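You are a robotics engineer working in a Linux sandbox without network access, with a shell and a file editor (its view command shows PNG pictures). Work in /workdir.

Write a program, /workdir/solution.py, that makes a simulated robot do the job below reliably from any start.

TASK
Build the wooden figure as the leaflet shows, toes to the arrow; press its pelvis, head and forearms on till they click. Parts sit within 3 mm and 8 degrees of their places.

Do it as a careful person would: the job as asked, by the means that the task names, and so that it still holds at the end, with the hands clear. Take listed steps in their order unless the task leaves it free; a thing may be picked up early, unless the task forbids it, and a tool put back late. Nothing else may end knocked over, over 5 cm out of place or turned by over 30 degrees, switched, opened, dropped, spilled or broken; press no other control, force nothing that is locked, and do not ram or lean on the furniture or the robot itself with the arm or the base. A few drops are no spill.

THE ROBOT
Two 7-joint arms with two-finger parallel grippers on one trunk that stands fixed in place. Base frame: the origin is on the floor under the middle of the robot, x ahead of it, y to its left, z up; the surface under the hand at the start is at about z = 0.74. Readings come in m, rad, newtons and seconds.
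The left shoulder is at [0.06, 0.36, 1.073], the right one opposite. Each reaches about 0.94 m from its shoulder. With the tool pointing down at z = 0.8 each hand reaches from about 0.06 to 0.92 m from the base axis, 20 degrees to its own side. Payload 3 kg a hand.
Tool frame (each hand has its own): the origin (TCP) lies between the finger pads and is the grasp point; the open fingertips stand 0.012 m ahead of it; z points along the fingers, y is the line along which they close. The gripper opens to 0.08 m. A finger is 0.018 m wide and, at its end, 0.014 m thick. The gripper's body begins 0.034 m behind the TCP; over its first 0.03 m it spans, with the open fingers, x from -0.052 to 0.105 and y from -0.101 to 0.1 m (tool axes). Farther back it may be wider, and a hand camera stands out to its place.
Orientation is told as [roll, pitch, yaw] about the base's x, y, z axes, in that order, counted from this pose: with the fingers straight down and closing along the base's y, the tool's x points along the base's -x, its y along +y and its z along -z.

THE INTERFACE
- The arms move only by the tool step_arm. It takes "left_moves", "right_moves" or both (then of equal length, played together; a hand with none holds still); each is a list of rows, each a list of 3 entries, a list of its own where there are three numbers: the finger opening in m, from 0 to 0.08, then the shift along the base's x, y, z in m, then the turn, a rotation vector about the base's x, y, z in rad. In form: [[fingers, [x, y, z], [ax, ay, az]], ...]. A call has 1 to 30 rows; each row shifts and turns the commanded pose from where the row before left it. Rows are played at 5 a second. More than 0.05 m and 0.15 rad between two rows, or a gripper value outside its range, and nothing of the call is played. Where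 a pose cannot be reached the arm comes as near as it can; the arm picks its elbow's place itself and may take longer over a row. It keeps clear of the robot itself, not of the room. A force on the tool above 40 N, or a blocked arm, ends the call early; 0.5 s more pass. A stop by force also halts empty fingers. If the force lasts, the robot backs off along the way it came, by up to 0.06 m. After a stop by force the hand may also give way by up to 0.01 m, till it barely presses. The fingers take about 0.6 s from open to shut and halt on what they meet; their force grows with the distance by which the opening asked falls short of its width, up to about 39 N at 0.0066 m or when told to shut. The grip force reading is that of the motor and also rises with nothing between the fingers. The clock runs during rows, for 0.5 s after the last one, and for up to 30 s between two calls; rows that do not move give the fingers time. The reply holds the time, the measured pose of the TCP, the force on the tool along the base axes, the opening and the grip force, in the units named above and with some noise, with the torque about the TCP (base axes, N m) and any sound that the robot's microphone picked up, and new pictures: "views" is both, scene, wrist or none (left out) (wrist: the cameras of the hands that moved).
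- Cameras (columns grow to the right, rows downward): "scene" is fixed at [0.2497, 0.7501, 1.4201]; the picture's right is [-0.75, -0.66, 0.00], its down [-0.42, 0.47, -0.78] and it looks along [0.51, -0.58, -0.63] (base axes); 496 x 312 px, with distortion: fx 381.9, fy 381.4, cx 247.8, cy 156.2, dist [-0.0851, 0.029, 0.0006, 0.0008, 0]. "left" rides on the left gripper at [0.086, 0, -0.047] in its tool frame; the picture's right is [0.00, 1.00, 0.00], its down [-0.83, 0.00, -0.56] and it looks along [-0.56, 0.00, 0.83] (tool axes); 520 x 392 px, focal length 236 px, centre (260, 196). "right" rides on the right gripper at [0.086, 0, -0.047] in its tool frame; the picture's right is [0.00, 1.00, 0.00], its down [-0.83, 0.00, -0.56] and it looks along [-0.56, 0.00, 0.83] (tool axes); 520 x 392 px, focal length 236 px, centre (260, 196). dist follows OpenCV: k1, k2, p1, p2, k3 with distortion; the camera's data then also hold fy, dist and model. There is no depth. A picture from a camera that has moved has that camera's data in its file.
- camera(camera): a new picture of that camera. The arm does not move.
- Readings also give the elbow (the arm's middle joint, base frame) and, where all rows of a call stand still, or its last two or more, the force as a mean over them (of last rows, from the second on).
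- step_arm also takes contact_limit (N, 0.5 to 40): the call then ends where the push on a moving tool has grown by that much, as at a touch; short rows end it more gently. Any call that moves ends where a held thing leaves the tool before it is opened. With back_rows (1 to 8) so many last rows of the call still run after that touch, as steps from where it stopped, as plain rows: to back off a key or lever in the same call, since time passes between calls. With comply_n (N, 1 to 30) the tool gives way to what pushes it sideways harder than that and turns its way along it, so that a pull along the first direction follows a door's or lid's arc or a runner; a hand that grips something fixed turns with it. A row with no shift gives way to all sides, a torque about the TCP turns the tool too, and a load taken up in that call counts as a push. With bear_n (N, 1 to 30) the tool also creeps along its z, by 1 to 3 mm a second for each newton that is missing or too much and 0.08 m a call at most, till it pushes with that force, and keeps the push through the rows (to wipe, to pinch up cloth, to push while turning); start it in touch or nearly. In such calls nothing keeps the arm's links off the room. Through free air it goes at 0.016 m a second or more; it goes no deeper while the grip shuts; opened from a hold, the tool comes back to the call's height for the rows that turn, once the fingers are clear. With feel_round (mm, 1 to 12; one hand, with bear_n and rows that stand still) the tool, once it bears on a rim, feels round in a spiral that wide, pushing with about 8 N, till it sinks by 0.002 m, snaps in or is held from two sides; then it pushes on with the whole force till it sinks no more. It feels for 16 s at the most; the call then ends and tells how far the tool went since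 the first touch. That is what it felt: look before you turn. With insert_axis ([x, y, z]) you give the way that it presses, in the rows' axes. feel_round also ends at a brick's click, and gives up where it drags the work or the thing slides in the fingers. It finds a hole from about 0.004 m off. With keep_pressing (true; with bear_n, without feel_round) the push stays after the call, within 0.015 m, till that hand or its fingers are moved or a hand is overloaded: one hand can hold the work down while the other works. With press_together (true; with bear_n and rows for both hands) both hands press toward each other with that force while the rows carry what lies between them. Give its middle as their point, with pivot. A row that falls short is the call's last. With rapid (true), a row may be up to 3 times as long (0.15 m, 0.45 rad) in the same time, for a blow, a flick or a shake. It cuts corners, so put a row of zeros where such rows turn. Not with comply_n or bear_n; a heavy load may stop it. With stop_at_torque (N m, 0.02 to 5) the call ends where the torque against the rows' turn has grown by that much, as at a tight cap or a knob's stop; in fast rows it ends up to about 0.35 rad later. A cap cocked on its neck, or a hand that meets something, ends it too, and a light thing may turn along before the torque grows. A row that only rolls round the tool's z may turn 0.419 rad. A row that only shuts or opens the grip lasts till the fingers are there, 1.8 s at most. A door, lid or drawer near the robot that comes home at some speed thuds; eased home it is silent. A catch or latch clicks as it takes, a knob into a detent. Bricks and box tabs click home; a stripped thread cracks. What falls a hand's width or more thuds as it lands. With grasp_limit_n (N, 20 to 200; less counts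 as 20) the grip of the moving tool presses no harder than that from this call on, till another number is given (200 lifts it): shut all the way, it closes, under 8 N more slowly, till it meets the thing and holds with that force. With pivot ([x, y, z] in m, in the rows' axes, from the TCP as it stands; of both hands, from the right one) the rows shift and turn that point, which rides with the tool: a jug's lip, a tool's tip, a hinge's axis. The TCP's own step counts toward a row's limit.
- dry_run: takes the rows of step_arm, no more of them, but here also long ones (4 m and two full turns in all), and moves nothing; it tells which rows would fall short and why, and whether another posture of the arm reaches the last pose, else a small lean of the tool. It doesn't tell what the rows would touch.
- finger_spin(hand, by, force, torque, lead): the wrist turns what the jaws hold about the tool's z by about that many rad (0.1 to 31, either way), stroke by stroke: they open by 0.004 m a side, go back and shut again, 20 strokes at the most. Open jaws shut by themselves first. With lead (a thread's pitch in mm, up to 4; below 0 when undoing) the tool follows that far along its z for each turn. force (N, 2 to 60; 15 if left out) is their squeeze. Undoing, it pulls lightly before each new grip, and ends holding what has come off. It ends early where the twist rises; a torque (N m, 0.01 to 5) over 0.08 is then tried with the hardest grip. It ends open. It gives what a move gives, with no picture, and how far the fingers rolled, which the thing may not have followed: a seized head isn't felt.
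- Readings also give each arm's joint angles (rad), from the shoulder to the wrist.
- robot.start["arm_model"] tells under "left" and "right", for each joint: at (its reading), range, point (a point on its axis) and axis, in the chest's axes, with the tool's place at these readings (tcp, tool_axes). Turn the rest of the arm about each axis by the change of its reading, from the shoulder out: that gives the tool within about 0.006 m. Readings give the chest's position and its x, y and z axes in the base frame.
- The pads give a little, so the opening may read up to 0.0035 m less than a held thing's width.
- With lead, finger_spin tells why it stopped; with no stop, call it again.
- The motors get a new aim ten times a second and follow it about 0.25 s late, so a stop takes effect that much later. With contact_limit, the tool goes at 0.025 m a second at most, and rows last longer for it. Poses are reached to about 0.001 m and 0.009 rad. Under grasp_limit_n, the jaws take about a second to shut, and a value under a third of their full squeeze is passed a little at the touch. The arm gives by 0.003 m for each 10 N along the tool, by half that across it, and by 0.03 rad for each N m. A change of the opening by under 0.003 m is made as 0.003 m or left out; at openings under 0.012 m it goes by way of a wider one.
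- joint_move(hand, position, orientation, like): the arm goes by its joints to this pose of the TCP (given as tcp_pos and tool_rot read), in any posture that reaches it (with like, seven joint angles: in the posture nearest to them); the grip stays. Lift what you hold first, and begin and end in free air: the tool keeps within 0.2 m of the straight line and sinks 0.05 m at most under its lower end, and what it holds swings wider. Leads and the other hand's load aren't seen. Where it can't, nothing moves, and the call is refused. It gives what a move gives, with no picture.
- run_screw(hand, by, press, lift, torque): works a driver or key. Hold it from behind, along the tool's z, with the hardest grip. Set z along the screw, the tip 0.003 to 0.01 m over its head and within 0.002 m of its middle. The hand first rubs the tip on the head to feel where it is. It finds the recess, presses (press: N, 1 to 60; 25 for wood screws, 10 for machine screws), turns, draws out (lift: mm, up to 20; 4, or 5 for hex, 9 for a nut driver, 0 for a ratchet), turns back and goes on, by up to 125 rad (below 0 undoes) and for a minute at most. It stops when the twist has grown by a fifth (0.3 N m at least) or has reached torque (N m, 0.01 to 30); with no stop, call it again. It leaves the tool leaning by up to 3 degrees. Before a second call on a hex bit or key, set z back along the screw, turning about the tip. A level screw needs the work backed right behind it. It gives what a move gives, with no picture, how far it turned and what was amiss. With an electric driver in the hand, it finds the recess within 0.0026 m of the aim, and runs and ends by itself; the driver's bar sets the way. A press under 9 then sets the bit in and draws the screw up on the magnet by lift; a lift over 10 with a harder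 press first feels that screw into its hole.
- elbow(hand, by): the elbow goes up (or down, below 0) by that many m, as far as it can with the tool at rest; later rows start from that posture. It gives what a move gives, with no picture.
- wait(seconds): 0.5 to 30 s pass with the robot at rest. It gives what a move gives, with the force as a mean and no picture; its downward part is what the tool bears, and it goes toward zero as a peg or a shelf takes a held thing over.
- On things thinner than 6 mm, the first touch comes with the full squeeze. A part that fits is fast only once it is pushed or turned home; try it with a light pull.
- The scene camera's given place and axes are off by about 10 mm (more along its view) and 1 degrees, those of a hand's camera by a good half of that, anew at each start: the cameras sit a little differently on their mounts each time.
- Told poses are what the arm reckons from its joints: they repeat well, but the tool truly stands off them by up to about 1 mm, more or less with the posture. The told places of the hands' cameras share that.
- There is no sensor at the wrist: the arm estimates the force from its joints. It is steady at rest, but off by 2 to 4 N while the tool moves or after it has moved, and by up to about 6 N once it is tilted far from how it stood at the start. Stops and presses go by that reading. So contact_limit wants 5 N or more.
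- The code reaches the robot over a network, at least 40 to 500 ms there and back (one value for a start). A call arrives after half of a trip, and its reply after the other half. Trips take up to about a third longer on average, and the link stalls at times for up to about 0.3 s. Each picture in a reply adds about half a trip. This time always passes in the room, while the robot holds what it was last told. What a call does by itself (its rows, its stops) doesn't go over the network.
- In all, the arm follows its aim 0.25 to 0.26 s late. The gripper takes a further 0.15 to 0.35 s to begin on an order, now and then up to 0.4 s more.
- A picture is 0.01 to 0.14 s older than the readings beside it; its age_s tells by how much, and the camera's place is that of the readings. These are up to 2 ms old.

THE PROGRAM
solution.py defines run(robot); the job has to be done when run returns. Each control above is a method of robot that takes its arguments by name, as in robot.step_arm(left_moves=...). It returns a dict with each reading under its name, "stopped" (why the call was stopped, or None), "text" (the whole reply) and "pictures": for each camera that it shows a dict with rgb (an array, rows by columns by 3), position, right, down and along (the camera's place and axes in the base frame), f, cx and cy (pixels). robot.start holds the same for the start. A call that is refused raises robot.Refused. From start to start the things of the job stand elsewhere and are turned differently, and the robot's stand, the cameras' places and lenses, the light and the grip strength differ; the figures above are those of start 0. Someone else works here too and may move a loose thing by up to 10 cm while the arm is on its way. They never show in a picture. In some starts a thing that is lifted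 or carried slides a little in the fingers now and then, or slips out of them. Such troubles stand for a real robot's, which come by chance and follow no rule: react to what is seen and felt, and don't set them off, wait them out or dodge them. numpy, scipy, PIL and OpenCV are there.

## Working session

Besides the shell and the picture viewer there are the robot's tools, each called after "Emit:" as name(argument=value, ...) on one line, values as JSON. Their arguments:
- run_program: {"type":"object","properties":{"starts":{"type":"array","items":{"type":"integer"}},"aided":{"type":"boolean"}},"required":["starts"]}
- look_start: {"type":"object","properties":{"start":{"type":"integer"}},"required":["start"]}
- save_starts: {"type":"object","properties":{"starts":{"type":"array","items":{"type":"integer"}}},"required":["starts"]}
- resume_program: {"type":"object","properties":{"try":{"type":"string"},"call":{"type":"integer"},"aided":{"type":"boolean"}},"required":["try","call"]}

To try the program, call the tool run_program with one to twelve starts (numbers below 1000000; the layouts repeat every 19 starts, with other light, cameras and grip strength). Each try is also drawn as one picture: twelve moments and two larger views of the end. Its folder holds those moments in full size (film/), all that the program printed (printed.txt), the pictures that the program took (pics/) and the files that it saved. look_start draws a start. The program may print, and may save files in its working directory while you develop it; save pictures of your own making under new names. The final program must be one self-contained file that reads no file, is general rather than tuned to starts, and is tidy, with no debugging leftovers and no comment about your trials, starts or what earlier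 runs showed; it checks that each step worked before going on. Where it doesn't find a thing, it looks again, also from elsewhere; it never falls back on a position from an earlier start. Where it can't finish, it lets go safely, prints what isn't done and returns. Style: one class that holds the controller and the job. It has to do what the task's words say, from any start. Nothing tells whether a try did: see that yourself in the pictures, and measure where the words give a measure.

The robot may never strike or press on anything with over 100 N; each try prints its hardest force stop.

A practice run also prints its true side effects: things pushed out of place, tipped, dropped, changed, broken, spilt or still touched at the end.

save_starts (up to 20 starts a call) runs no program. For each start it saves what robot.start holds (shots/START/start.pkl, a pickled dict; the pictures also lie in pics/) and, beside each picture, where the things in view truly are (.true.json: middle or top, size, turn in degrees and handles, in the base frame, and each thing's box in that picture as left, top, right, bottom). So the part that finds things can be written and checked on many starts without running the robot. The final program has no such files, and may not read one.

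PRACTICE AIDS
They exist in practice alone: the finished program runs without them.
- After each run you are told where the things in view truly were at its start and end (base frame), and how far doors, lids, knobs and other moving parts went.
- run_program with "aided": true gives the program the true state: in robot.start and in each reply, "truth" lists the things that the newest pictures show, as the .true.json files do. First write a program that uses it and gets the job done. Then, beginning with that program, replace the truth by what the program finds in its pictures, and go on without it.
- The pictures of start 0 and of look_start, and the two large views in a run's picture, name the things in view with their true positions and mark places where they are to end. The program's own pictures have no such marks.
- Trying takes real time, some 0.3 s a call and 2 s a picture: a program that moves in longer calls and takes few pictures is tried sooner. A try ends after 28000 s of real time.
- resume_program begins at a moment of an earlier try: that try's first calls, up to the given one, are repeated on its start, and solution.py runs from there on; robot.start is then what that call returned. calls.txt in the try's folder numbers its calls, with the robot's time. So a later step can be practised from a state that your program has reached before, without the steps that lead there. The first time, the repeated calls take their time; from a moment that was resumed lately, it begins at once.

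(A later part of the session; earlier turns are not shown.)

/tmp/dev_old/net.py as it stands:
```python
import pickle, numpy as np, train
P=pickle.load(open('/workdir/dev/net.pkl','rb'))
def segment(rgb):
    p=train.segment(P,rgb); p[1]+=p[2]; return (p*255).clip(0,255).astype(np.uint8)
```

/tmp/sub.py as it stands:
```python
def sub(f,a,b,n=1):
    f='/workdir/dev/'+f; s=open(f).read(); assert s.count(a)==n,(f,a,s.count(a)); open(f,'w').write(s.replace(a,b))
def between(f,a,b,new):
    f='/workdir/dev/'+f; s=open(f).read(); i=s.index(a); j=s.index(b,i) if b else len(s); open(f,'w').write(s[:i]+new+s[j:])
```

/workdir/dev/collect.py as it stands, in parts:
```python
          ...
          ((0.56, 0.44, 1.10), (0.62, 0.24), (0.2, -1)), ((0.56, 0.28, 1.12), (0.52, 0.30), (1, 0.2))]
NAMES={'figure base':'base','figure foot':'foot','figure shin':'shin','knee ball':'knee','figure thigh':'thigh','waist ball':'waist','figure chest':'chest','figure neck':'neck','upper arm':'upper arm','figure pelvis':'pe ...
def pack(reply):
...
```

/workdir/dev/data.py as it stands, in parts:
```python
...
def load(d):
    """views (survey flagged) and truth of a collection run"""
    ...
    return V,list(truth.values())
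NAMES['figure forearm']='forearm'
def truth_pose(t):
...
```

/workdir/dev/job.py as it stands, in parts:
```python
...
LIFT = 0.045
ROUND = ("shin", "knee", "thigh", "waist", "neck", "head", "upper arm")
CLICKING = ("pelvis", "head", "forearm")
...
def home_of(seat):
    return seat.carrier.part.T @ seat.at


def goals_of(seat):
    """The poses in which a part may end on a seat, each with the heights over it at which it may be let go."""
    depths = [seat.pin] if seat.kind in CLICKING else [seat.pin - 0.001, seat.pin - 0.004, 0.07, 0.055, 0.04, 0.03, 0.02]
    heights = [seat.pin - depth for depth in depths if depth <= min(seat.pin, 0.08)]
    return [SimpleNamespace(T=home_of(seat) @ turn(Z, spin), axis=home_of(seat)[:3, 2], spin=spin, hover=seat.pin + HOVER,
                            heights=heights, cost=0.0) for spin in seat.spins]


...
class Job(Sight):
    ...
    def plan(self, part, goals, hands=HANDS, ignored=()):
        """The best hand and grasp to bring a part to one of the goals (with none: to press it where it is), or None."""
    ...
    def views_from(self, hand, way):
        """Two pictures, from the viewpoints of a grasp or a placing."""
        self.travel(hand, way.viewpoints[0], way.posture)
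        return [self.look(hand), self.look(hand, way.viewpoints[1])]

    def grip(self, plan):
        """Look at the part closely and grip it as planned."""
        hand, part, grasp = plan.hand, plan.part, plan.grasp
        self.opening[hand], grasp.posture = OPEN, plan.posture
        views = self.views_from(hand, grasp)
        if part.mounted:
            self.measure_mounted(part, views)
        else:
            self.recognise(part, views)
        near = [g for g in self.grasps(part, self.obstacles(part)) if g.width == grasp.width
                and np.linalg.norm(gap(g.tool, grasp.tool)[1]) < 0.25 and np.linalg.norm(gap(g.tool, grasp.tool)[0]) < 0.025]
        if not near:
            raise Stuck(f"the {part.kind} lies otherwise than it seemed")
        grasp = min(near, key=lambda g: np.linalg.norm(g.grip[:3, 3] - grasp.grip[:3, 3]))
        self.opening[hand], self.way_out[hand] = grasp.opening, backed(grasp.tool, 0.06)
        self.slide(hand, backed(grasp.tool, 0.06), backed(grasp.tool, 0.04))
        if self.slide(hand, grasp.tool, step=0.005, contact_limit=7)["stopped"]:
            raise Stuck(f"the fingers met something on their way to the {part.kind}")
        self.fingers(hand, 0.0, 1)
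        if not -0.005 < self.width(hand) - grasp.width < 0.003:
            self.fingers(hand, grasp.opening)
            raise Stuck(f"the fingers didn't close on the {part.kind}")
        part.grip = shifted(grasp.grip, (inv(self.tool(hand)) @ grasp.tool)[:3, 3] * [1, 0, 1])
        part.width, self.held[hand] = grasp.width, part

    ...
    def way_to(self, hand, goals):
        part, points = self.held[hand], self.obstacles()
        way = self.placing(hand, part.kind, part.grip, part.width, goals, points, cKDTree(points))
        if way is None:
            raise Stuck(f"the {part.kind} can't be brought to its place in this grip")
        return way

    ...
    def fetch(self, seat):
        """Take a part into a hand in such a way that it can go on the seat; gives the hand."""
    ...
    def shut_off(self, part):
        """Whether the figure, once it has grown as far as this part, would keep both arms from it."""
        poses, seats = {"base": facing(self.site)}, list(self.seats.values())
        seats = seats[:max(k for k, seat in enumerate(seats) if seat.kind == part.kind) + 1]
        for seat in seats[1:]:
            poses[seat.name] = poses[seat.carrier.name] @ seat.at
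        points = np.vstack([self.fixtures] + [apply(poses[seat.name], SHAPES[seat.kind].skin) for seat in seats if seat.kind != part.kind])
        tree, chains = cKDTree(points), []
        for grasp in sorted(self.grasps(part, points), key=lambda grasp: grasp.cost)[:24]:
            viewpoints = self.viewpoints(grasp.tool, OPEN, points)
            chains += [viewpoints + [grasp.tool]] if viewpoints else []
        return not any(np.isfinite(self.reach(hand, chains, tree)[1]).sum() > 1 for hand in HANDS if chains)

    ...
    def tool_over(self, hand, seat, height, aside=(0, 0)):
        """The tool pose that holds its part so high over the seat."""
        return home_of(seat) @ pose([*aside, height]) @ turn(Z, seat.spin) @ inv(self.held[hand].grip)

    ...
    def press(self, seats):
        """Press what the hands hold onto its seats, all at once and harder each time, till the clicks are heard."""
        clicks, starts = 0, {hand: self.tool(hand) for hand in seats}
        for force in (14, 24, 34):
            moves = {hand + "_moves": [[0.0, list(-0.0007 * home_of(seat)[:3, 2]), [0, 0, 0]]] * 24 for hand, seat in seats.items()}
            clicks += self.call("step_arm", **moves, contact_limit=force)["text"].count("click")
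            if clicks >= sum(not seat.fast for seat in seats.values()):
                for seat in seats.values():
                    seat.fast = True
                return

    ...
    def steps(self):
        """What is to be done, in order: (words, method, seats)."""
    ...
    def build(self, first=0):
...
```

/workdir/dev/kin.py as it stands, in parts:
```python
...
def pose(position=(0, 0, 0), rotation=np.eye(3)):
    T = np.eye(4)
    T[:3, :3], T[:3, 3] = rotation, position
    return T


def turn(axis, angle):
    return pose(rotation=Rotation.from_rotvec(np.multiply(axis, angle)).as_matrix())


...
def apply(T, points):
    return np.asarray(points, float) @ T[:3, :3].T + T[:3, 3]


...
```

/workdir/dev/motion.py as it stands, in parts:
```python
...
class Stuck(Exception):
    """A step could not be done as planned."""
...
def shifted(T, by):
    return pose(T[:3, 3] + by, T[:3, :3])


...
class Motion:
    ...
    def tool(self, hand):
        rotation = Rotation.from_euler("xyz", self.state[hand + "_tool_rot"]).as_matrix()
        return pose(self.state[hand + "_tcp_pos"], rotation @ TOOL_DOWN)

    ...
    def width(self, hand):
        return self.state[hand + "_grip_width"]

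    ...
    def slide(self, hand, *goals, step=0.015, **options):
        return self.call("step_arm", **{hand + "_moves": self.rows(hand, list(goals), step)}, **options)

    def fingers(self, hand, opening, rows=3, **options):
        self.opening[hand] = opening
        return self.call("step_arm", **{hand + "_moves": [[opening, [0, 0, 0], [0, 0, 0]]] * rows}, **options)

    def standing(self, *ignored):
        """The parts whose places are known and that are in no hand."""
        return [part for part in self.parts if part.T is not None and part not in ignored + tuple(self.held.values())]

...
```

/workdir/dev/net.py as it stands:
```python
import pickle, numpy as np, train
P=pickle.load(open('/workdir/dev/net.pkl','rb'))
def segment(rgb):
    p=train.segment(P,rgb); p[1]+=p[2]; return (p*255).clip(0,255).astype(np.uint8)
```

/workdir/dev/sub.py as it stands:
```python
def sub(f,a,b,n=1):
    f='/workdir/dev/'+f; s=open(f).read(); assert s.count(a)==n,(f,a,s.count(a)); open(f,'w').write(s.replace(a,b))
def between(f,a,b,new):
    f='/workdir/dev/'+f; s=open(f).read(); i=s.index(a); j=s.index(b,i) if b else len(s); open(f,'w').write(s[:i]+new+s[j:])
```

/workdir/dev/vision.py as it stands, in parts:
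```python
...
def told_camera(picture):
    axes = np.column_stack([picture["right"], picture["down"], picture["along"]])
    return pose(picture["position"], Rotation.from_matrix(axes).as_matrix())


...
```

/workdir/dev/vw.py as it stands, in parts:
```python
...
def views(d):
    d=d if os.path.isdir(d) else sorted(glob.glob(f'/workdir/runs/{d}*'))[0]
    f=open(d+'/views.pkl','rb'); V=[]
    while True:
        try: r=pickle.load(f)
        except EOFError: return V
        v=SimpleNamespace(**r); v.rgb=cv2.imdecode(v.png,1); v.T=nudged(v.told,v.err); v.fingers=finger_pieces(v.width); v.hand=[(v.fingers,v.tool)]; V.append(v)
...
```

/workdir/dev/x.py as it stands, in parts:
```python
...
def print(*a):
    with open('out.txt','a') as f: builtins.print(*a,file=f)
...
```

```bash
cd /workdir/dev; cat > harness.py <<'E'
"""dev wrapper: logs everything, saves views and per-step states"""
import sys, os, time, pickle, traceback, builtins
import job, sight, find, motion
from job import *
np.set_printoptions(precision=1,suppress=True,linewidth=200)
NAMES={'figure base':'base','figure foot':'foot','figure shin':'shin','knee ball':'knee','figure thigh':'thigh','waist ball':'waist','figure chest':'chest','figure neck':'neck','upper arm':'upper arm','figure pelvis':'pelvis','figure head':'head','figure forearm':'forearm'}
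def log(*a):
    with open('out.txt','a') as f: builtins.print(*a,file=f)
mm=lambda v:np.asarray(v)*1000
def stuck_init(self,*a): Exception.__init__(self,*a); log('!! STUCK',*a,'@',traceback.extract_stack()[-2].name)
Stuck.__init__=stuck_init
_fit=sight.fit; LAST={'fit':(0,0,0)}
def fit_spy(*a,**k): r=_fit(*a,**k); LAST['fit']=r; return r
sight.fit=job.fit=fit_spy
def sh(): return f'sh{LAST["fit"][1]:.2f}/{LAST["fit"][2]}'
class Dev(Job):
    def __init__(s,robot,saved=None):
        if saved: s.__dict__.update(saved); s.robot=robot; s.state.update(robot.start)
        else: super().__init__(robot); s.n=0
        s.nv=0; s.vf=open('views.pkl','wb'); s.t0=time.time()
    def persist(s,step,*a,**k):
        log(f'== step {s.step} {s.steps()[s.step][0]} c{s.n} t{s.state["time"]:.1f} real{time.time()-s.t0:.0f}')
        d={k:v for k,v in s.__dict__.items() if k not in('robot','vf')}; d['state']={k:v for k,v in s.state.items() if k!='pictures'}
        pickle.dump(d,open(f'state{s.step}.pkl','wb'))
        return super().persist(step,*a,**k)
    def call(s,control,**a):
        s.n+=1; r=super().call(control,**a)
        ex=[l for l in r['text'].split('\n') if not l.startswith(('left_','right_','time','chest','stop')) and 'joints allow' not in l]
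        hs=[h for h in HANDS if h+'_moves' in a or a.get('hand')==h]
        if r['stopped'] or ex or a.get('contact_limit',0)>10:
            log(f"   c{s.n} {control} lim={a.get('contact_limit')}",str(r['stopped'])[:50],ex,*[f"{h[0]} F{np.array(r[h+'_contact_force'])} p{mm(r[h+'_tcp_pos'])}" for h in hs])
        return r
    def look(s,hand,*g,**k):
        s.state.pop('pictures',None)
        try: return super().look(hand,*g,**k)
        finally:
            p=s.state.get('pictures',{}).get(hand)
            if p is not None:
                part=s.held[hand]; pickle.dump(dict(png=cv2.imencode('.png',p['rgb'])[1],told=told_camera(p),err=s.mount_error[hand],f=p['f'],centre=np.array([p['cx'],p['cy']])-0.5,tool=s.tool(hand),width=s.width(hand),side=hand,call=s.n,step=getattr(s,'step',-1),
                    held=(part.kind,part.grip) if part else None,held_number=part.number if part else None,numbers=[q.number for q in s.standing()],mounted=[q.mounted for q in s.standing()],
                    tools={h:(s.tool(h),s.width(h),(s.held[h].kind,s.held[h].grip) if s.held[h] else None) for h in HANDS},
                    bodies=[(q.kind,q.T) for q in s.standing()],boards=s.boards,truth=s.state.get('truth')),s.vf); s.vf.flush(); s.nv+=1
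    def terr(s,part,T=None):
        T=part.T if T is None else T
        if T is None: return ''
        c=np.vstack([p.corners for p in SHAPES[part.kind].pieces]); c=apply(T,(c.min(0)+c.max(0))/2)
        ts=[t for t in s.state.get('truth') or [] if NAMES.get(t['name'])==part.kind]
        if not ts: return ''
        t=min(ts,key=lambda t:np.linalg.norm(c-t['centre'])); return f"err{mm(c-t['centre'])} tilt{np.degrees(np.arccos(T[2,2].clip(-1,1))):.0f}/{t['tilt']} yaw{np.degrees(np.arctan2(T[1,0],T[0,0])):.0f}/{t['yaw']:.0f}"
    def measure_grip(s,hand,view,settling):
        p=s.held[hand]; g=p.grip
        try: super().measure_grip(hand,view,settling)
        finally:
            m=SHAPES[p.kind].middle; d=mm(apply(p.grip,m)-apply(g,m)); a=np.degrees(gap(g,p.grip)[1])
            if abs(d).max()>0.5 or abs(a).max()>1 or LAST['fit'][1]<0.7: log(f'   v{s.nv} grip {p.kind} d{d} a{a}',sh(),s.terr(p,view.tool@p.grip))
    def measure_mounted(s,p,views,tip=None):
        g=p.T
        try: super().measure_mounted(p,views,tip)
        finally: log(f'   v{s.nv-1} carrier {p.kind} d{mm(p.T[:3,3]-g[:3,3])} a{np.degrees(gap(g,p.T)[1])}',sh(),s.terr(p))
    def recognise(s,p,views):
        g=p.T; super().recognise(p,views); m=SHAPES[p.kind].middle; log(f'   v{s.nv-1} see {p.kind} d{mm(apply(p.T,m)-apply(g,m))}',sh(),s.terr(p))
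    def sits(s,p,views):
        r=super().sits(p,views); log(f'   v{s.nv-1} sits {p.kind} {r} d{mm(gap(p.T,LAST["fit"][0])[0])}',sh(),s.terr(p)); return r
    def take_stock(s,views):
        super().take_stock(views); log(f'v{s.nv} stock missing',[p.kind for p in s.parts if p.T is None],'lying',[p.kind for p in s.standing() if p.T[2,2]<0.95 and not p.mounted])
    def explore(s):
        super().explore(); log('scene',np.round([s.front,s.back,s.end],2).tolist(),len(s.boards),*[mm(e) for e in s.mount_error.values()])
        pickle.dump({'T':[p.T for p in s.parts]}|{k:getattr(s,k) for k in ('boards','fixtures','front','back','end')}|{'start':{k:v for k,v in s.robot.start.items() if k not in('pictures','truth')}},open('scene.pkl','wb'))
    def grip(s,plan):
        g=plan.grasp; log(f'c{s.n} grip {plan.part.kind} {plan.hand} at{mm(plan.part.T[:3,3])} tilt{np.degrees(np.arccos(-g.tool[2,2].clip(-1,1))):.0f} w{mm(g.width):.0f}+{mm(g.opening-g.width):.0f} cost{plan.cost:.1f}'); super().grip(plan)
    def put_down(s,hand,goals):
        p=s.held[hand]; super().put_down(hand,goals); log(f'   put {p.kind} at{mm(p.T[:3,3])} z{p.T[2,2]:.2f}',sh())
    def over_seat(s,hand,seat):
        r=super().over_seat(hand,seat); log(f'   v{s.nv-1} c{s.n} over seat {mm(r)} pin{mm(seat.pin):.0f} F{np.array(s.state[hand+"_contact_force"])}'); return r
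    def foot_angle(s,seat):
        a=super().foot_angle(seat); log(f'   v{s.nv-1} foot angle {np.degrees(a):.1f}',sh(),s.terr(seat.part)); return a
    def nudge(s,seat,a,b): log(f'   nudge {np.degrees(a):.1f} -> {np.degrees(b):.1f}'); super().nudge(seat,a,b)
class Boot(Dev):
    """data collection: trusts priors and truth where the net is not trained yet"""
    doubt=least=-1
    def measure_grip(s,hand,view,settling):
        p=s.held[hand]; g=p.grip; super().measure_grip(hand,view,settling)
        if LAST['fit'][1]<0.85: p.grip=g
    def lose(s,p,why):
        if 'was put' in why or ('figure' in why and sum(q.mounted for q in s.parts)>1): log('   (ignored)',why); return
        super().lose(p,why)
    def sits(s,p,views): super().sits(p,views); return True
    def foot_angle(s,seat):
        super().foot_angle(seat); home=home_of(seat); best=None
        for t in s.state['truth']:
            if t['name']=='figure foot':
                T=pose(home[:3,3])@turn(Z,np.radians(t['yaw'])); e=np.linalg.norm(apply(T,[0,-0.0125,0.0075])-t['centre'])
                if best is None or e<best[0]: best=(e,T)
        seat.part.T=best[1]; a=seat.side*gap(home,best[1])[1][2]; log(f'      true {np.degrees(a):.1f} e{mm(best[0]):.1f}'); return a
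def run(robot,cls=Dev):
    first,saved=0,None
    if os.path.exists('/workdir/dev/resume.txt'):
        r,first=open('/workdir/dev/resume.txt').read().split(); first=int(first); saved=pickle.load(open(f'/workdir/runs/{r}/state{first}.pkl','rb'))
    d=cls(robot,saved)
    try: d.build(first); builtins.print('done',d.n,d.nv,d.state['time'])
    except Exception as e: log(traceback.format_exc()[-900:]); builtins.print('failed',repr(e))
def boot(robot): run(robot,Boot)
E
cat ../solution.py; head -3 ../runs/013_start50/calls.txt; tail -2 ../runs/013_start50/calls.txt | cut -c1-200; cat vw.py; cat label2.py label.py
```

```text
import sys
sys.path.insert(0,'/workdir/dev')
from harness import boot as run
1 2.5 s joint_move
2 4.8 s joint_move
3 6.5 s step_arm
580 1342.1 s step_arm
581 1344.4 s step_arm
"""usage: vw.py RUN 'indices' [size] : crops of logged views with overlays and net maps"""
from data import *
from show import sheet
from net import segment
def views(d):
    d=d if os.path.isdir(d) else sorted(glob.glob(f'/workdir/runs/{d}*'))[0]
    f=open(d+'/views.pkl','rb'); V=[]
    while True:
        try: r=pickle.load(f)
        except EOFError: return V
        v=SimpleNamespace(**r); v.rgb=cv2.imdecode(v.png,1); v.T=nudged(v.told,v.err); v.fingers=finger_pieces(v.width); v.hand=[(v.fingers,v.tool)]; V.append(v)
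def allbodies(v): return v.bodies+([(v.held[0],v.tool@v.held[1])] if v.held else [])
def mapimg(m): return np.dstack([m[STEEL]//2+m[DISC]//2,m[WOOD]-np.minimum(m[WOOD],m[HOLE])//1+0*m[0],np.maximum(m[HOLE],m[STEEL])])
if __name__=='__main__':
    V=views(sys.argv[1]); ims=[]; r=int(sys.argv[3]) if len(sys.argv)>3 else 80; maps=len(sys.argv)>4
    for i in eval(sys.argv[2]):
        v=V[i]; c=project(v,apply(v.tool,[0,0,0.012]))[0] if r<196 else np.array([260,196])
        x0,y0=np.clip(c-r,0,np.maximum([520-2*r,392-2*r],0)).astype(int); box=(x0,y0,x0+2*r,y0+2*r); sc=400/(2*r)
        im=np.ascontiguousarray(overlay(v,allbodies(v),sc,box)); cv2.putText(im,str(i),(3,15),0,0.5,(0,0,255),1); ims.append(im)
        if maps: ims.append(cv2.resize(mapimg(segment(v.rgb))[y0:y0+2*r,x0:x0+2*r],None,fx=sc,fy=sc))
    sheet(ims,4,'/workdir/v/a.png')
from label import *
BAD=[]
def relabel(v,B,boards,pegs,held=None):
    """per-view refined labels; badly fitting bodies become don't-care"""
    keep=[];ign=[]
    for i,(k,T) in enumerate(B):
        px,dp=project(v,apply(T,SHAPES[k].skin[::5]))
        if not (in_picture(v,px,-5)&(dp>0)).any(): continue
        O=[(SHAPES[a].pieces,b) for j,(a,b) in enumerate(B) if j!=i]
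        Tv,sh,n=fit(k,T,[v],O,[0.0005,0.0005,0.0001],[0.001,0.001,0.002],axes=v.T[:3,:3],search=0.002)
        if k in('base','pelvis','chest','upper arm') and n>12:
            p,nn,m=outline(v,SHAPES[k].pieces,Tv,O); ok=(m==WOOD)|(m==DISC)|(m==PRINT); n=ok.sum()
            if n>12:
                px,dp=project(v,apply(Tv,p[ok])); off,cl=find_edges(v,px,nn[ok],m[ok],3.0); sh=((cl>0)&(abs(off)<1.2+0.0007*v.f/dp)).mean()
        if n>12 and sh<0.6: ign.append((k,T)); BAD.append((k,round(np.linalg.norm(v.T[:3,3]-T[:3,3]),1)))
        keep.append((k,Tv))
    lab=render(v,keep,[],boards); g=np.zeros_like(lab)
    for k,T in ign:
        for p in SHAPES[k].pieces:
            if k!='base' or p.material==STEEL: hull_mask(v,apply(T,p.centre+(p.corners-p.centre)+0.002*unit(p.corners-p.centre)),g,3)
    lab[g>0]=IGN
    return lab,len(ign),len(keep)
if __name__=='__main__':
    for d in RUNS[int(sys.argv[2])::2]:
        V,tr=load(d); seg(V,sys.argv[1]); B=pickle.load(open(d+'/bodies.pkl','rb'))
        boards=[apply(T,block([0.008-h[0],h[0]-0.008],[0.008-h[1],h[1]-0.008],[0,0.009])) for T,h in find_scenery([v for v in V if v.survey])[1]]
        R=[relabel(v,B,boards,[]) for v in V]; print(d[-2:],len(B),sum(r[1] for r in R),sum(r[2] for r in R),flush=True)
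        save(os.path.basename(d),[(v.rgb,r[0],spots(v,B)) for v,r in zip(V,R)])
    import collections; print(collections.Counter(BAD).most_common(25))
from data import *
IGN=255
def hull_mask(v,pts,m,grow=0):
    px,d=project(v,pts)
    if d.min()<0.006:
        if d.max()<0.006: return
        px=px[d>=0.006]
    h=cv2.convexHull(np.clip((px+0.5)*2-0.5,-4000,4000).astype(np.float32))
    h=np.round(h*8).astype(np.int32); cv2.fillConvexPoly(m,h,1,shift=3); cv2.polylines(m,[h],True,1,2+2*grow,shift=3)
def render(v,bodies,ignore=(),boards=()):
    """2x label map; ignore = point sets whose hulls are don't-care"""
    m=np.zeros((784,1040),np.uint8); lab=m.copy()
    for k,T in bodies:
        for p in SHAPES[k].pieces: hull_mask(v,apply(T,p.corners),m)
    B=[(SHAPES[k].pieces,T) for k,T in bodies]+[(v.fingers,v.tool)]
    for y0 in range(0,784,196):
      for x0 in range(0,1040,260):
        r,c=np.nonzero(m[y0:y0+196,x0:x0+260]); r+=y0; c+=x0
        if len(r):
            mat,_,_=cast(v,(np.column_stack([c,r])+0.5)/2-0.5,B); lab[r,c]=np.where(mat==FINGER,IGN,mat)
    f=np.zeros_like(m)
    for p in v.fingers: hull_mask(v,apply(v.tool,p.corners),f)
    g=np.zeros_like(m)
    for pts in ignore: hull_mask(v,pts,g)
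    lab[(g>0)&(lab==0)]=IGN; lab[(g>0)&(lab>=DISC)]=IGN
    g[:]=0
    for pts in boards: hull_mask(v,pts,g)
    if g.any():
        L=np.log(cv2.GaussianBlur(v.rgb.astype(np.float32),(0,0),0.7)[...,0]+12); med=cv2.medianBlur(np.clip(L*45,0,255).astype(np.uint8),21)/45
        odd=cv2.dilate((abs(L-med)>0.2).astype(np.uint8),np.ones((3,3)))
        near=cv2.dilate(((lab>0)&(lab<IGN)).astype(np.uint8),np.ones((13,13)))
        lab[(g>0)&(lab==0)&(near==0)&(cv2.resize(odd,None,fx=2,fy=2,interpolation=0)>0)]=IGN
    return lab
def board_box(t,inset=0.008):
    s=np.array(t['size'])/2-inset
    return apply(pose([*t['centre'][:2],0])@turn(Z,np.radians(t['yaw'])),block([-s[0],s[0]],[-s[1],s[1]],[0.748,0.757]))
def spots(v,bodies):
    out=[]
    for k,T in bodies:
        P=SHAPES[k].pieces
        for p in ([P[0],P[1],P[4],P[5]] if k=='base' else [P[0]]+[p for p in P if p.material==STEEL]):
            px,d=project(v,apply(T,p.centre))
            if d>0.03 and in_picture(v,px): out.append([*px,p.radius*v.f/d,d])
    return np.array(out).reshape(-1,4)
def save(name,items):
    os.makedirs('/workdir/lab',exist_ok=True)
    np.save(f'/workdir/lab/{name}_rgb.npy',np.array([i[0] for i in items])); np.save(f'/workdir/lab/{name}_lab.npy',np.array([i[1] for i in items]))
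    pickle.dump([i[2] for i in items],open(f'/workdir/lab/{name}_spots.pkl','wb'))
def find_boards(V):
    xs,ys=np.arange(0.25,1.1,0.002),np.arange(-0.7,0.7,0.002); G=block(xs,ys,[0.748]).reshape(len(xs),-1,3); n=np.zeros(G.shape[:2]); k=n.copy()
    for v in V:
        px,d=project(v,G); t,b,_=colours(v.rgb); ok=(d>0)&(np.linalg.norm(G-v.T[:3,3],axis=2)<0.55)
        n+=ok*sample((t|b).astype(np.uint8),px); k+=ok*sample(b.astype(np.uint8),px)
    m=cv2.morphologyEx(((k>0.5*n)&(k>1)).astype(np.uint8),cv2.MORPH_OPEN,np.ones((5,5))); out=[]
    for c in cv2.findContours(m,cv2.RETR_EXTERNAL,1)[0]:
        if cv2.contourArea(c)*4>12000:
            p=cv2.boxPoints(cv2.minAreaRect(c)); out.append(np.column_stack([0.25+0.002*p[:,1],-0.7+0.002*p[:,0]]))
    return out
def prism(p,z0,z1,inset=0.0):
    p=p-unit(p-p.mean(0))*inset
    return np.vstack([np.column_stack([p,np.full(4,z)]) for z in (z0,z1)])
if __name__=='__main__':
    for d in RUNS[int(sys.argv[1])::2]:
        t0=time.time(); V,tr=load(d); known=[t for t in tr if t['name'] in NAMES]
        B=[truth_pose(t) for t in known if t['tilt']<5]
        ign=[ball(np.array(t['centre'])*1000,max(t['size'])*500+4)/1000 for t in known if t['tilt']>=5]
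        ign=[np.column_stack([p[:,:2],np.clip(p[:,2],0.74,0.782)]) for p in ign]
        bs=find_boards([v for v in V if v.survey]); boards=[prism(p,0.748,0.757,0.012) for p in bs]
        nf=sum(k=='forearm' for k,_ in B); print(d,nf,[(p.mean(0).round(3).tolist(),(1000*np.linalg.norm(np.diff(p[:3],axis=0),axis=1)).round().tolist()) for p in bs],[t['centre'][:2] for t in known if 'forearm' in t['name']])
        items=[]
        for v in V:
            lab=render(v,B,ign,boards)
            if nf<2:
                p=min(bs,key=lambda p:p[:,1].mean()); g=np.zeros_like(lab); hull_mask(v,prism(p,0.748,0.822,0.02),g)
                lab[(g>0)&(lab==0)&(cv2.resize(cv2.erode(colours(v.rgb)[1].astype(np.uint8),np.ones((3,3))),None,fx=2,fy=2,interpolation=0)==0)]=IGN
            items.append((v.rgb,lab,spots(v,B)))
        save(os.path.basename(d),items)
```

Emit:
run_program(starts=[57], aided=true)

```text
start 57: the program ran to its end; ended at 1023 s after 460 calls; force stops 0; side effects: none; picture: runs/014_start57/film.png
truly, at the start (base frame, m): figure base middle [0.88, 0.034, 0.832], turned -132.0 degrees; figure foot middle [0.578, 0.256, 0.747], turned -45.0 degrees; figure shin middle [0.674, 0.221, 0.769], turned -12.0 degrees; knee ball middle [0.665, 0.416, 0.747], turned -174.0 degrees; figure thigh middle [0.743, 0.311, 0.777], turned -125.0 degrees; figure foot middle [0.611, 0.089, 0.747], turned -109.0 degrees; figure shin middle [0.706, 0.111, 0.769], turned 148.0 degrees; knee ball middle [0.621, 0.189, 0.747], turned 153.0 degrees; figure thigh middle [0.677, 0.173, 0.769], turned 14.0 degrees; waist ball middle [0.818, 0.184, 0.748], turned -92.0 degrees; figure chest middle [0.565, -0.15, 0.77], turned 105.0 degrees; figure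 neck middle [0.532, -0.367, 0.746], turned 135.0 degrees; upper arm middle [0.714, 0.068, 0.77], turned 77.0 degrees; upper arm middle [0.754, -0.165, 0.778], turned 93.0 degrees; figure pelvis middle [0.556, -0.045, 0.75], turned 45.0 degrees; figure head middle [0.64, -0.382, 0.753], turned -5.0 degrees
truly, at the end (base frame, m): figure base middle [0.596, -0.001, 0.832], turned -90.0 degrees; figure foot middle [0.584, -0.014, 0.769], turned -92.0 degrees; figure shin middle [0.596, 0.013, 0.806], turned -1.0 degrees; knee ball middle [0.596, 0.013, 0.842], turned 172.0 degrees; figure thigh middle [0.596, 0.013, 0.878], turned -165.0 degrees; figure foot middle [0.584, 0.012, 0.769], turned -87.0 degrees; figure shin middle [0.596, -0.015, 0.806], turned 135.0 degrees; knee ball middle [0.596, -0.015, 0.842], turned 160.0 degrees; figure thigh middle [0.596, -0.015, 0.878], turned -19.0 degrees; waist ball middle [0.818, 0.184, 0.748], turned -92.0 degrees; figure chest middle [0.565, -0.15, 0.77], turned 105.0 degrees; figure neck middle [0.532, -0.367, 0.746], turned 135.0 degrees; upper arm middle [0.546, 0.36, 0.77], turned 63.0 degrees; upper arm middle [0.754, -0.165, 0.778], turned 93.0 degrees; figure pelvis middle [0.596, -0.001, 0.971], turned 90.0 degrees; figure head middle [0.64, -0.382, 0.753], turned -5.0 degrees
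failed Stuck("the pelvis doesn't click")
```

```bash
cd /workdir/runs/014_start57; grep -n "==\|STUCK\|nudge\|true" out.txt | cut -c1-150 | head -70; awk '/step 13/,0' out.txt | cut -c1-220 | head -40
```

```text
3:== step 0 stand the base in reach c34 t62.0 real31
23:== step 1 put the left foot on c93 t208.1 real86
26:!! STUCK the foot lies otherwise than it seemed @ grip
35:== step 2 turn the left foot to the arrow c114 t256.2 real105
38:      true 50.1 e0.9
39:   nudge 50.1 -> 1.1
42:      true 0.0 e0.9
43:== step 3 put the right foot on c131 t290.8 real115
56:== step 4 turn the right foot to the arrow c150 t332.1 real132
59:      true 58.7 e1.3
60:   nudge 58.7 -> 1.1
63:      true 3.6 e1.3
64:   nudge 3.6 -> -1.9
67:      true -0.5 e1.0
68:== step 5 put the left shin on c181 t394.3 real150
80:== step 6 put the right shin on c201 t436.9 real171
92:== step 7 put the left knee on c220 t476.3 real190
104:== step 8 put the right knee on c238 t513.9 real208
116:== step 9 put the left thigh on c257 t552.3 real225
128:== step 10 put the right thigh on c275 t591.0 real246
140:== step 11 turn the left foot to the arrow c293 t629.7 real270
143:      true -2.0 e1.0
144:== step 12 turn the right foot to the arrow c299 t642.2 real274
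147:      true -0.9 e1.1
148:== step 13 put the pelvis on c305 t653.2 real278
203:== step 14 press the pelvis home c364 t777.5 real349
210:!! STUCK the pelvis doesn't click @ fasten
217:!! STUCK the pelvis doesn't click @ fasten
223:!! STUCK the pelvis doesn't click @ fasten
230:!! STUCK the pelvis doesn't click @ fasten
237:!! STUCK the pelvis doesn't click @ fasten
244:!! STUCK the pelvis doesn't click @ fasten
251:!! STUCK the pelvis doesn't click @ fasten
258:!! STUCK the pelvis doesn't click @ fasten
== step 13 put the pelvis on c305 t653.2 real278
c305 grip pelvis left at[531.4 160.7 762.4] tilt2 w52+16 cost0.5
   v121 see pelvis d[ 4.3  0.6 -4.2] sh0.94/352 err[ 1.7 -0.   0.6] tilt97/96 yaw90/90
   v122 grip pelvis d[ 0.2 -0.   1.5] a[ 0. -0. -0.] sh0.28/158 err[ 1.5  0.1 -0.6] tilt96/96 yaw90/90
   v123 grip pelvis d[0.4 0.  0. ] a[-0.  -0.3 -0. ] sh0.32/147 err[-0.7 -0.1  1.3] tilt1/0 yaw90/91
   v124 grip pelvis d[ 0.5 -0.2  0.1] a[-0.  -0.1  0. ] sh0.29/139 err[-0.7  0.2  1.9] tilt0/0 yaw90/92
   v124 carrier base d[-1.9 -0.  -0.2] a[ 0.  -0.  -0.1] sh0.57/30 err[-0.4 -0.9 -1.1] tilt0/0 yaw-90/-90
   v125 grip pelvis d[ 0.9 -0.1  0.1] a[-0.  -0.2  0. ] sh0.43/137 err[-1.1  0.5  2.2] tilt0/0 yaw89/91
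   v125 carrier base d[-0.4 -0.  -0. ] a[-0.  -0.   0.1] sh0.57/7 err[-0.8 -0.9 -1.1] tilt0/0 yaw-90/-90
   c322 step_arm lim=6 stopped in row 6 (left hand): the force on the too [] l F[-0.4 -3.2 -0.6] p[595.   -1.1 939. ]
   v126 grip pelvis d[ 0.5 -0.1  0. ] a[-0.1 -0.4  0. ] sh0.38/128 err[-0.3 -0.4  2. ] tilt1/0 yaw90/92
   v126 c323 over seat [-0.  -0.  17.2] pin17 F[-0.3 -3.3 -0.9]
   v127 grip pelvis d[ 0.4 -0.2  0. ] a[-0.1 -0.3 -0. ] sh0.33/147 err[-1.1  0.6  1.5] tilt1/0 yaw90/92
   v128 grip pelvis d[ 0.5 -0.1  0.1] a[-0.  -0.1  0. ] sh0.29/140 err[-1.1  0.1  1.6] tilt0/0 yaw90/92
   v129 grip pelvis d[ 0.2 -0.1  0. ] a[-0.  -0.1 -0. ] sh0.42/139 err[-1.5  0.1  1.9] tilt0/0 yaw90/91
   (ignored) of the figure is not where it was
   v129 carrier base d[-0. -0. -0.] a[-0.   0.   0.3] sh0.50/8 err[-0.8 -1.  -1.1] tilt0/0 yaw-90/-90
   c329 step_arm lim=6 stopped in row 6 (left hand): the force on the too [] l F[-1.  -3.6  0.6] p[594.6  -0.9 938.9]
   v130 grip pelvis d[ 0.6 -0.   0. ] a[-0.1 -0.5  0. ] sh0.40/129 err[-0.5 -0.3  2.1] tilt1/0 yaw90/92
   v130 c330 over seat [-0.3 -0.2 17.2] pin17 F[-0.6 -3.8  0.6]
   v131 grip pelvis d[ 0.4 -0.1  0. ] a[-0.1 -0.3 -0. ] sh0.32/146 err[-0.7 -0.1  1.2] tilt0/0 yaw90/91
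   v132 grip pelvis d[1.  0.1 0.2] a[ 0.  -0.1  0. ] sh0.30/140 err[-1.7  0.2  2.4] tilt0/0 yaw90/92
   v133 grip pelvis d[ 0.8 -0.1  0.1] a[ 0.  -0.2 -0. ] sh0.41/140 err[-1.1 -0.   2. ] tilt0/0 yaw90/92
   (ignored) of the figure is not where it was
   v133 carrier base d[ 0.2 -0.3  0.1] a[-0.   0.  -0.1] sh0.25/8 err[-0.6 -1.2 -1. ] tilt0/0 yaw-90/-90
   c336 step_arm lim=6 stopped in row 5 (left hand): the force on the too [] l F[ 1.2 -4.2  0.9] p[595.2  -3.2 940.7]
   v134 grip pelvis d[ 0.7 -0.1  0.1] a[-0.  -0.3 -0. ] sh0.40/127 err[-1.1 -0.3  1.9] tilt1/1 yaw90/92
   v134 c337 over seat [ 1.7  0.  18.7] pin17 F[ 0.9 -4.3  1. ]
   v135 grip pelvis d[ 0.5 -0.2  0.1] a[-0.1 -0.2 -0. ] sh0.32/145 err[-0.8  0.5  1.4] tilt0/0 yaw90/91
   v136 grip pelvis d[ 0.5 -0.1  0.1] a[-0.  -0.1  0. ] sh0.31/140 err[-1.  -0.2  1.8] tilt0/0 yaw90/91
   v137 grip pelvis d[ 0.9 -0.2  0.2] a[ 0. -0. -0.] sh0.46/143 err[-0.9 -0.1  1.4] tilt0/0 yaw90/91
   (ignored) of the figure is not where it was
   v137 carrier base d[-0.   0.1  0.1] a[ 0.  -0.   0.2] sh0.22/9 err[-0.7 -1.1 -1. ] tilt0/0 yaw-90/-90
   c343 step_arm lim=6 stopped in row 6 (left hand): the force on the too [] l F[ 0.8 -4.8  2.5] p[594.2  -0.5 938.7]
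   v138 grip pelvis d[ 0.7 -0.1  0.1] a[-0.  -0.4 -0. ] sh0.40/126 err[-1.2  0.6  1.9] tilt0/0 yaw90/92
   v138 c344 over seat [-0.9 -0.8 16.7] pin17 F[-1.5 -6.3  2.2]
   v139 grip pelvis d[-0.  -0.5  0. ] a[-0.1  0.1  0.2] sh0.33/147 err[-2.7  3.7  2.6] tilt0/4 yaw90/91
   v140 grip pelvis d[-0.2 -0.3 -0. ] a[-0.2  0.   0.2] sh0.33/139 err[-2.8  3.6  3.1] tilt1/5 yaw90/91
   v141 grip pelvis d[-0.3 -0.7  0. ] a[-0.1  0.3  0.1] sh0.48/141 err[-2.7  3.2  2.3] tilt0/4 yaw90/91
   (ignored) of the figure is not where it was
```

View /workdir/runs/014_start57/film.png

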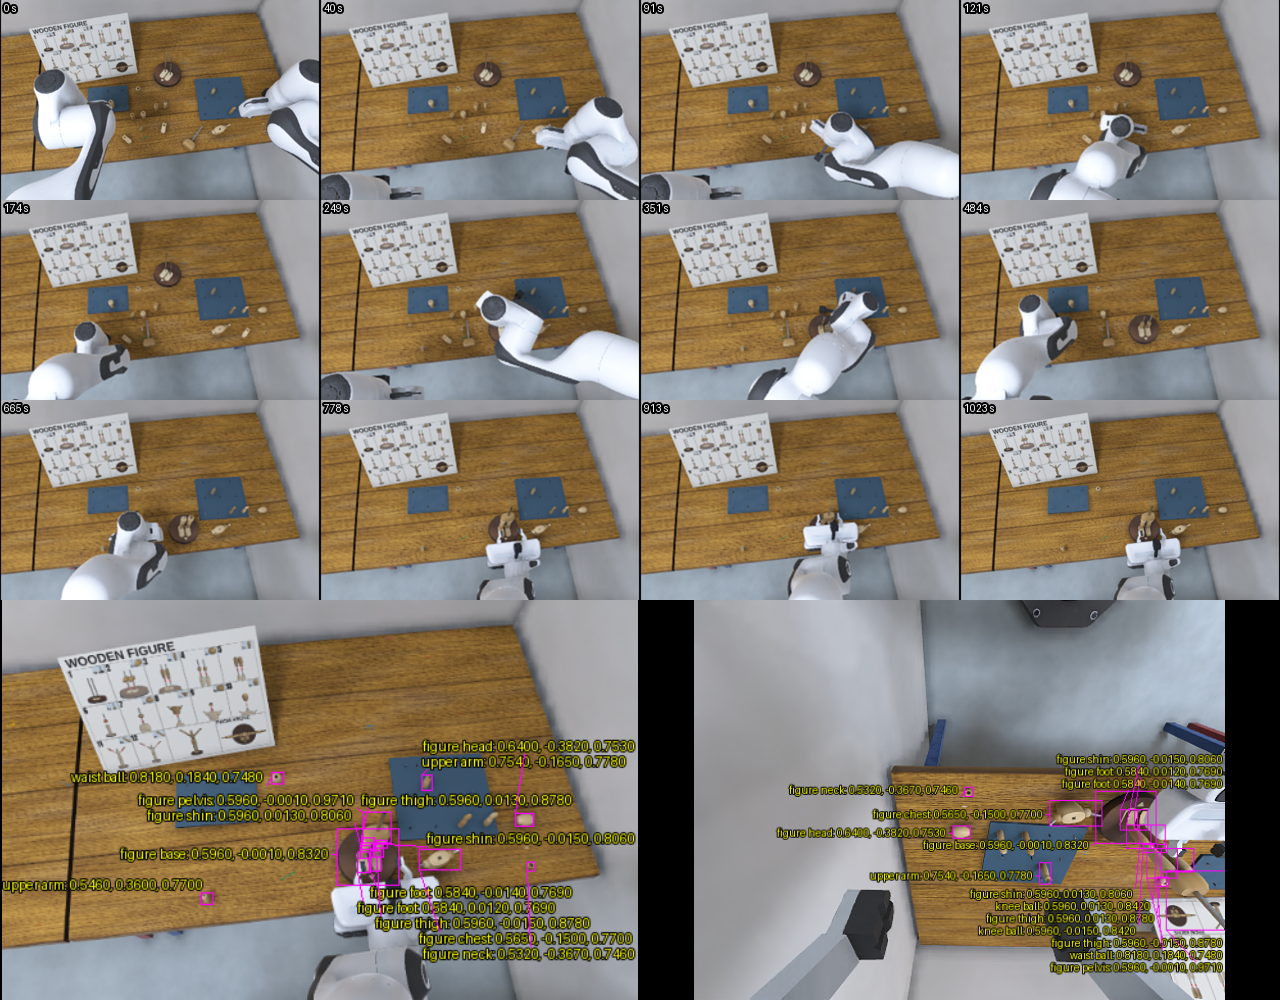

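```bash
cd /workdir/runs/014_start57; awk '/c344 over/,0' out.txt | grep -v "grip pelvis d" | cut -c1-220 | head -32; grep -c heard out.txt; grep heard out.txt | cut -c1-150 | head -20; cat printed.txt | tail -3; ls
```

```text
   v138 c344 over seat [-0.9 -0.8 16.7] pin17 F[-1.5 -6.3  2.2]
   (ignored) of the figure is not where it was
   v141 carrier base d[ 0.3  0.3 -0.1] a[-0.   0.   0.3] sh0.29/7 err[-0.3 -0.7 -1. ] tilt0/0 yaw-89/-90
   c350 step_arm lim=6 stopped in row 3 (left hand): the force on the too [] l F[ 0.4 -4.7  1.5] p[596.8  -0.4 943.5]
   v142 c351 over seat [-0.4  1.4 21.5] pin17 F[ 0.3 -5.   1.6]
   v145 carrier base d[-0.1 -0.   0.1] a[-0.  -0.   0.1] sh0.62/8 err[-0.5 -0.7 -1. ] tilt0/0 yaw-89/-90
   c358 step_arm lim=8 stopped in row 2 (left hand): the force on the too [] l F[ 0.4 -4.8 -2.2] p[594.1  -1.3 932.8]
   v146 c359 over seat [ 0.4 -1.2 10.8] pin17 F[ 0.1 -4.3 -4. ]
   c360 step_arm lim=14 stopped in row 11 (left hand): the force on the to [] l F[-0.4 -3.6 -0.2] p[594.   -1.4 932.2]
   c361 step_arm lim=24 stopped in row 17 (left hand): the force on the to [] l F[-1.9 -2.8 -3.5] p[593.2  -1.1 930.3]
   c362 step_arm lim=34 None ['heard: snap'] l F[-9.6  2.9 25.4] p[594.5  -1.3 926.1]
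   v147 sits pelvis False d[-4.3  2.1  2.9] sh0.46/147 err[ 0.6 -2.  -1.5] tilt0/0 yaw-89/91
== step 14 press the pelvis home c364 t777.5 real349
c364 grip pelvis left at[595.6  -0.9 906. ] tilt90 w52+16 cost2.0
   (ignored) of the figure is not where it was
   v149 carrier pelvis d[-1.9  2.3  2.1] a[-0.4  0.5 -0.8] sh0.45/297 err[-0.7  0.7  0.6] tilt1/0 yaw-90/91
   c371 step_arm lim=14 stopped in row 10 (left hand): the force on the to [] l F[-0.1 -2.1  1.3] p[593.7   0.7 922.6]
   c372 step_arm lim=24 stopped in row 16 (left hand): the force on the to [] l F[-0.2 -1.8  1.3] p[593.8   0.7 922.6]
   c373 step_arm lim=34 None [] l F[-4.6  1.1 24.8] p[595.1   0.5 915.4]
!! STUCK the pelvis doesn't click @ fasten
c376 grip pelvis left at[593.7   1.4 908.1] tilt90 w52+16 cost2.1
   (ignored) of the figure is not where it was
   v152 carrier pelvis d[ 0.4 -0.7  0.2] a[-0.2  0.4 -0.6] sh0.46/308 err[0.2 1.2 0.7] tilt1/0 yaw-91/91
   c383 step_arm lim=14 stopped in row 9 (left hand): the force on the too [] l F[-1.  -3.4  0.4] p[593.4   0.3 923.9]
   c384 step_arm lim=24 stopped in row 16 (left hand): the force on the to [] l F[-2.1 -3.3  0.3] p[593.5   0.2 923.8]
   c385 step_arm lim=34 None [] l F[-5.6  1.1 27.4] p[594.8   0.2 919.1]
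!! STUCK the pelvis doesn't click @ fasten
c388 grip pelvis left at[594.1   0.7 908.3] tilt90 w52+16 cost2.1
   v155 carrier pelvis d[ 0.2 -0.1 -0.2] a[ 0.1  0.4 -0.3] sh0.51/306 err[0.9 1.  0.5] tilt1/0 yaw-91/91
   c395 step_arm lim=14 stopped in row 10 (left hand): the force on the to [] l F[ 0.  -4.2  0.9] p[595.2  -0.1 923. ]
   c396 step_arm lim=24 stopped in row 16 (left hand): the force on the to [] l F[-0.3 -4.2  0.4] p[595.3  -0.2 922.9]
   c397 step_arm lim=34 None [] l F[-3.8 -3.8 23.8] p[596.1  -0.1 916.2]
3
   c113 step_arm lim=None None ['heard: thud'] r F[-1.   1.4  0.6] p[595.4  15.5 899.6]
   c149 step_arm lim=None None ['heard: thud'] l F[0.9 0.5 0.2] p[593.7 -16.2 899.9]
   c362 step_arm lim=34 None ['heard: snap'] l F[-9.6  2.9 25.4] p[594.5  -1.3 926.1]
failed Stuck("the pelvis doesn't click")
calls.txt
film
film.png
out.txt
pics
printed.txt
scene.pkl
solution.py
state0.pkl
state1.pkl
state10.pkl
state11.pkl
state12.pkl
state13.pkl
state14.pkl
state2.pkl
state3.pkl
state4.pkl
state5.pkl
state6.pkl
state7.pkl
state8.pkl
state9.pkl
views.pkl
```

```bash
cd /workdir/dev; export OPENBLAS_NUM_THREADS=1; python3 vw.py 014 '[123,125,126,145]' 110 m
```

```text
(no output)
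```

View /workdir/v/a.png

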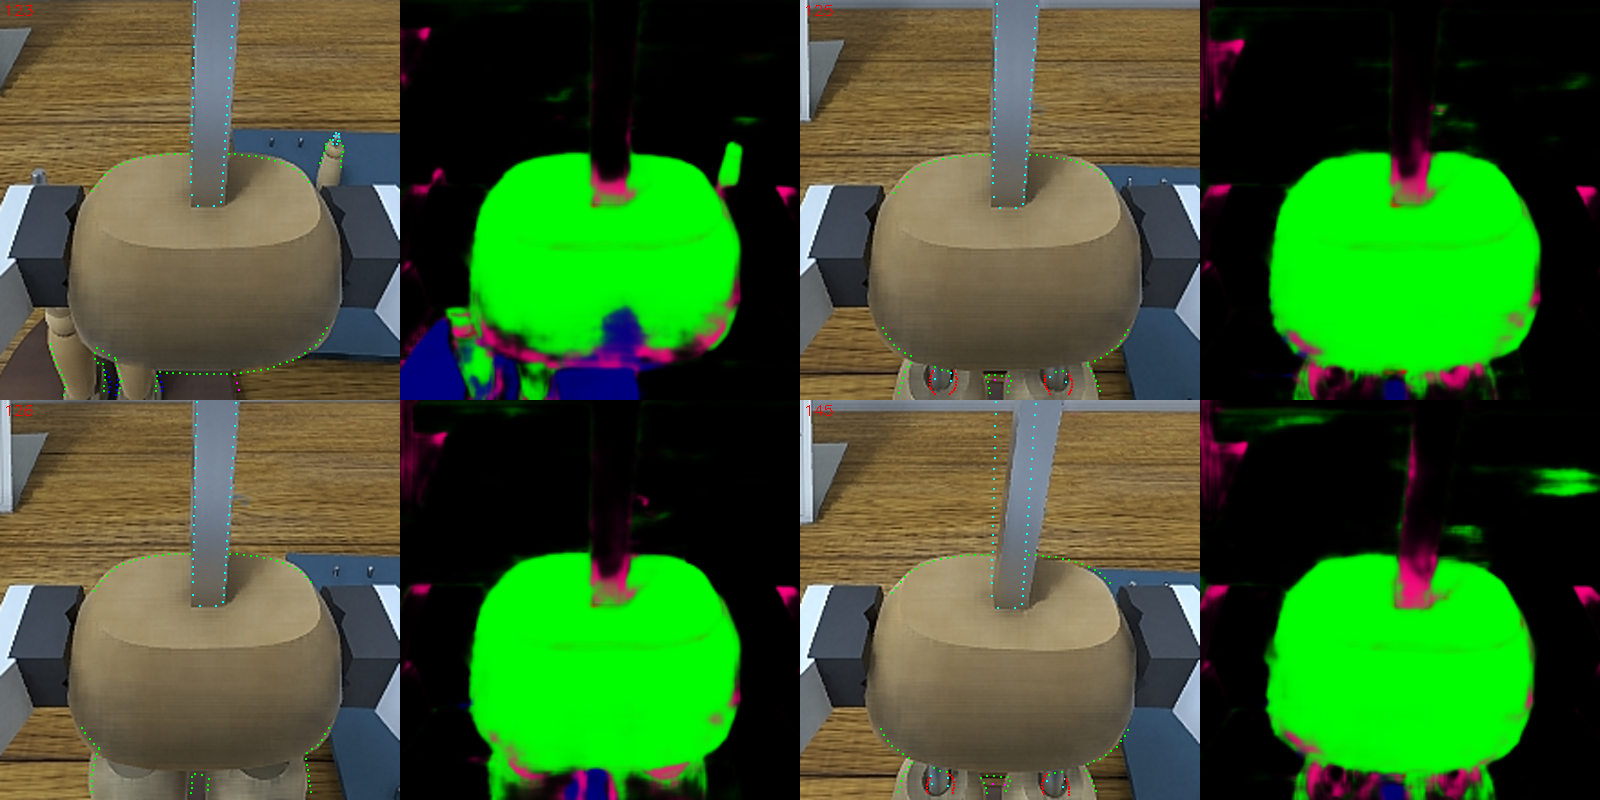

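```bash
cd /workdir/dev
python3 - <<'E'
from sub import *
sub('job.py','''clicks += self.call("step_arm", **moves, contact_limit=force)["text"].count("click")''','''heard = self.call("step_arm", **moves, contact_limit=force)["text"]
            clicks += heard.count("snap") + heard.count("click")''')
E
cat > x.py <<'E'
from harness import *
class Ex(Boot):
    def build(s,first):
        s.step=first; seat=s.seats['pelvis']; hand=s.fetch(seat); part=s.held[hand]
        way,carrier=s.way_to(hand,goals_of(seat)),seat.carrier.part
        seat.spin,views=way.goal.spin,s.views_from(hand,way); s.measure_mounted(carrier,views)
        def tell(w,r):
            t={x['name']:x for x in s.state['truth']}; p,b=t.get('figure pelvis'),t.get('figure base')
            log('  >>',w,str(r['stopped'])[:60],'seat',mm(Job.over_seat(s,hand,seat)),'F',np.array(s.state[hand+'_contact_force']),p and (p['centre'],p['yaw'],p['tilt']),b and (b['centre'],b['yaw']))
        for mode,aside in (('plain',(0,-1.2)),('comply',(0,0)),('comply',(0,-2.5)),('feel',(0,0)),('feel',(2,1)),('feel',(-2,-3))):
            aside=np.array(aside)/1000
            s.look(hand,s.tool_over(hand,seat,seat.pin+0.010,aside)); r=s.slide(hand,s.tool_over(hand,seat,seat.pin+0.003,aside),step=0.005,views='wrist'); tell(f'{mode} {aside*1000} start',r)
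            goal=s.tool_over(hand,seat,seat.pin-0.006,aside)
            if mode=='plain': r=s.slide(hand,goal,step=0.0012,contact_limit=10,views='wrist')
            if mode=='comply': r=s.slide(hand,goal,step=0.0008,contact_limit=12,comply_n=2,views='wrist')
            if mode=='feel': r=s.fingers(hand,0.0,3,bear_n=9,feel_round=4,insert_axis=[0,0,-1],views='wrist')
            tell('end',r); s.look(hand)
            s.slide(hand,shifted(s.tool(hand),0.015*Z),step=0.003)
def run(robot):
    import harness; harness.run(robot,Ex)
E
echo "014_start57 13" > resume.txt
cat > ../solution.py <<'E'
import sys
sys.path.insert(0,'/workdir/dev')
from x import run
E
sed -n 304,306p ../runs/014_start57/calls.txt
```

```text
304 652.2 s joint_move
305 653.2 s step_arm
306 655.6 s joint_move
```

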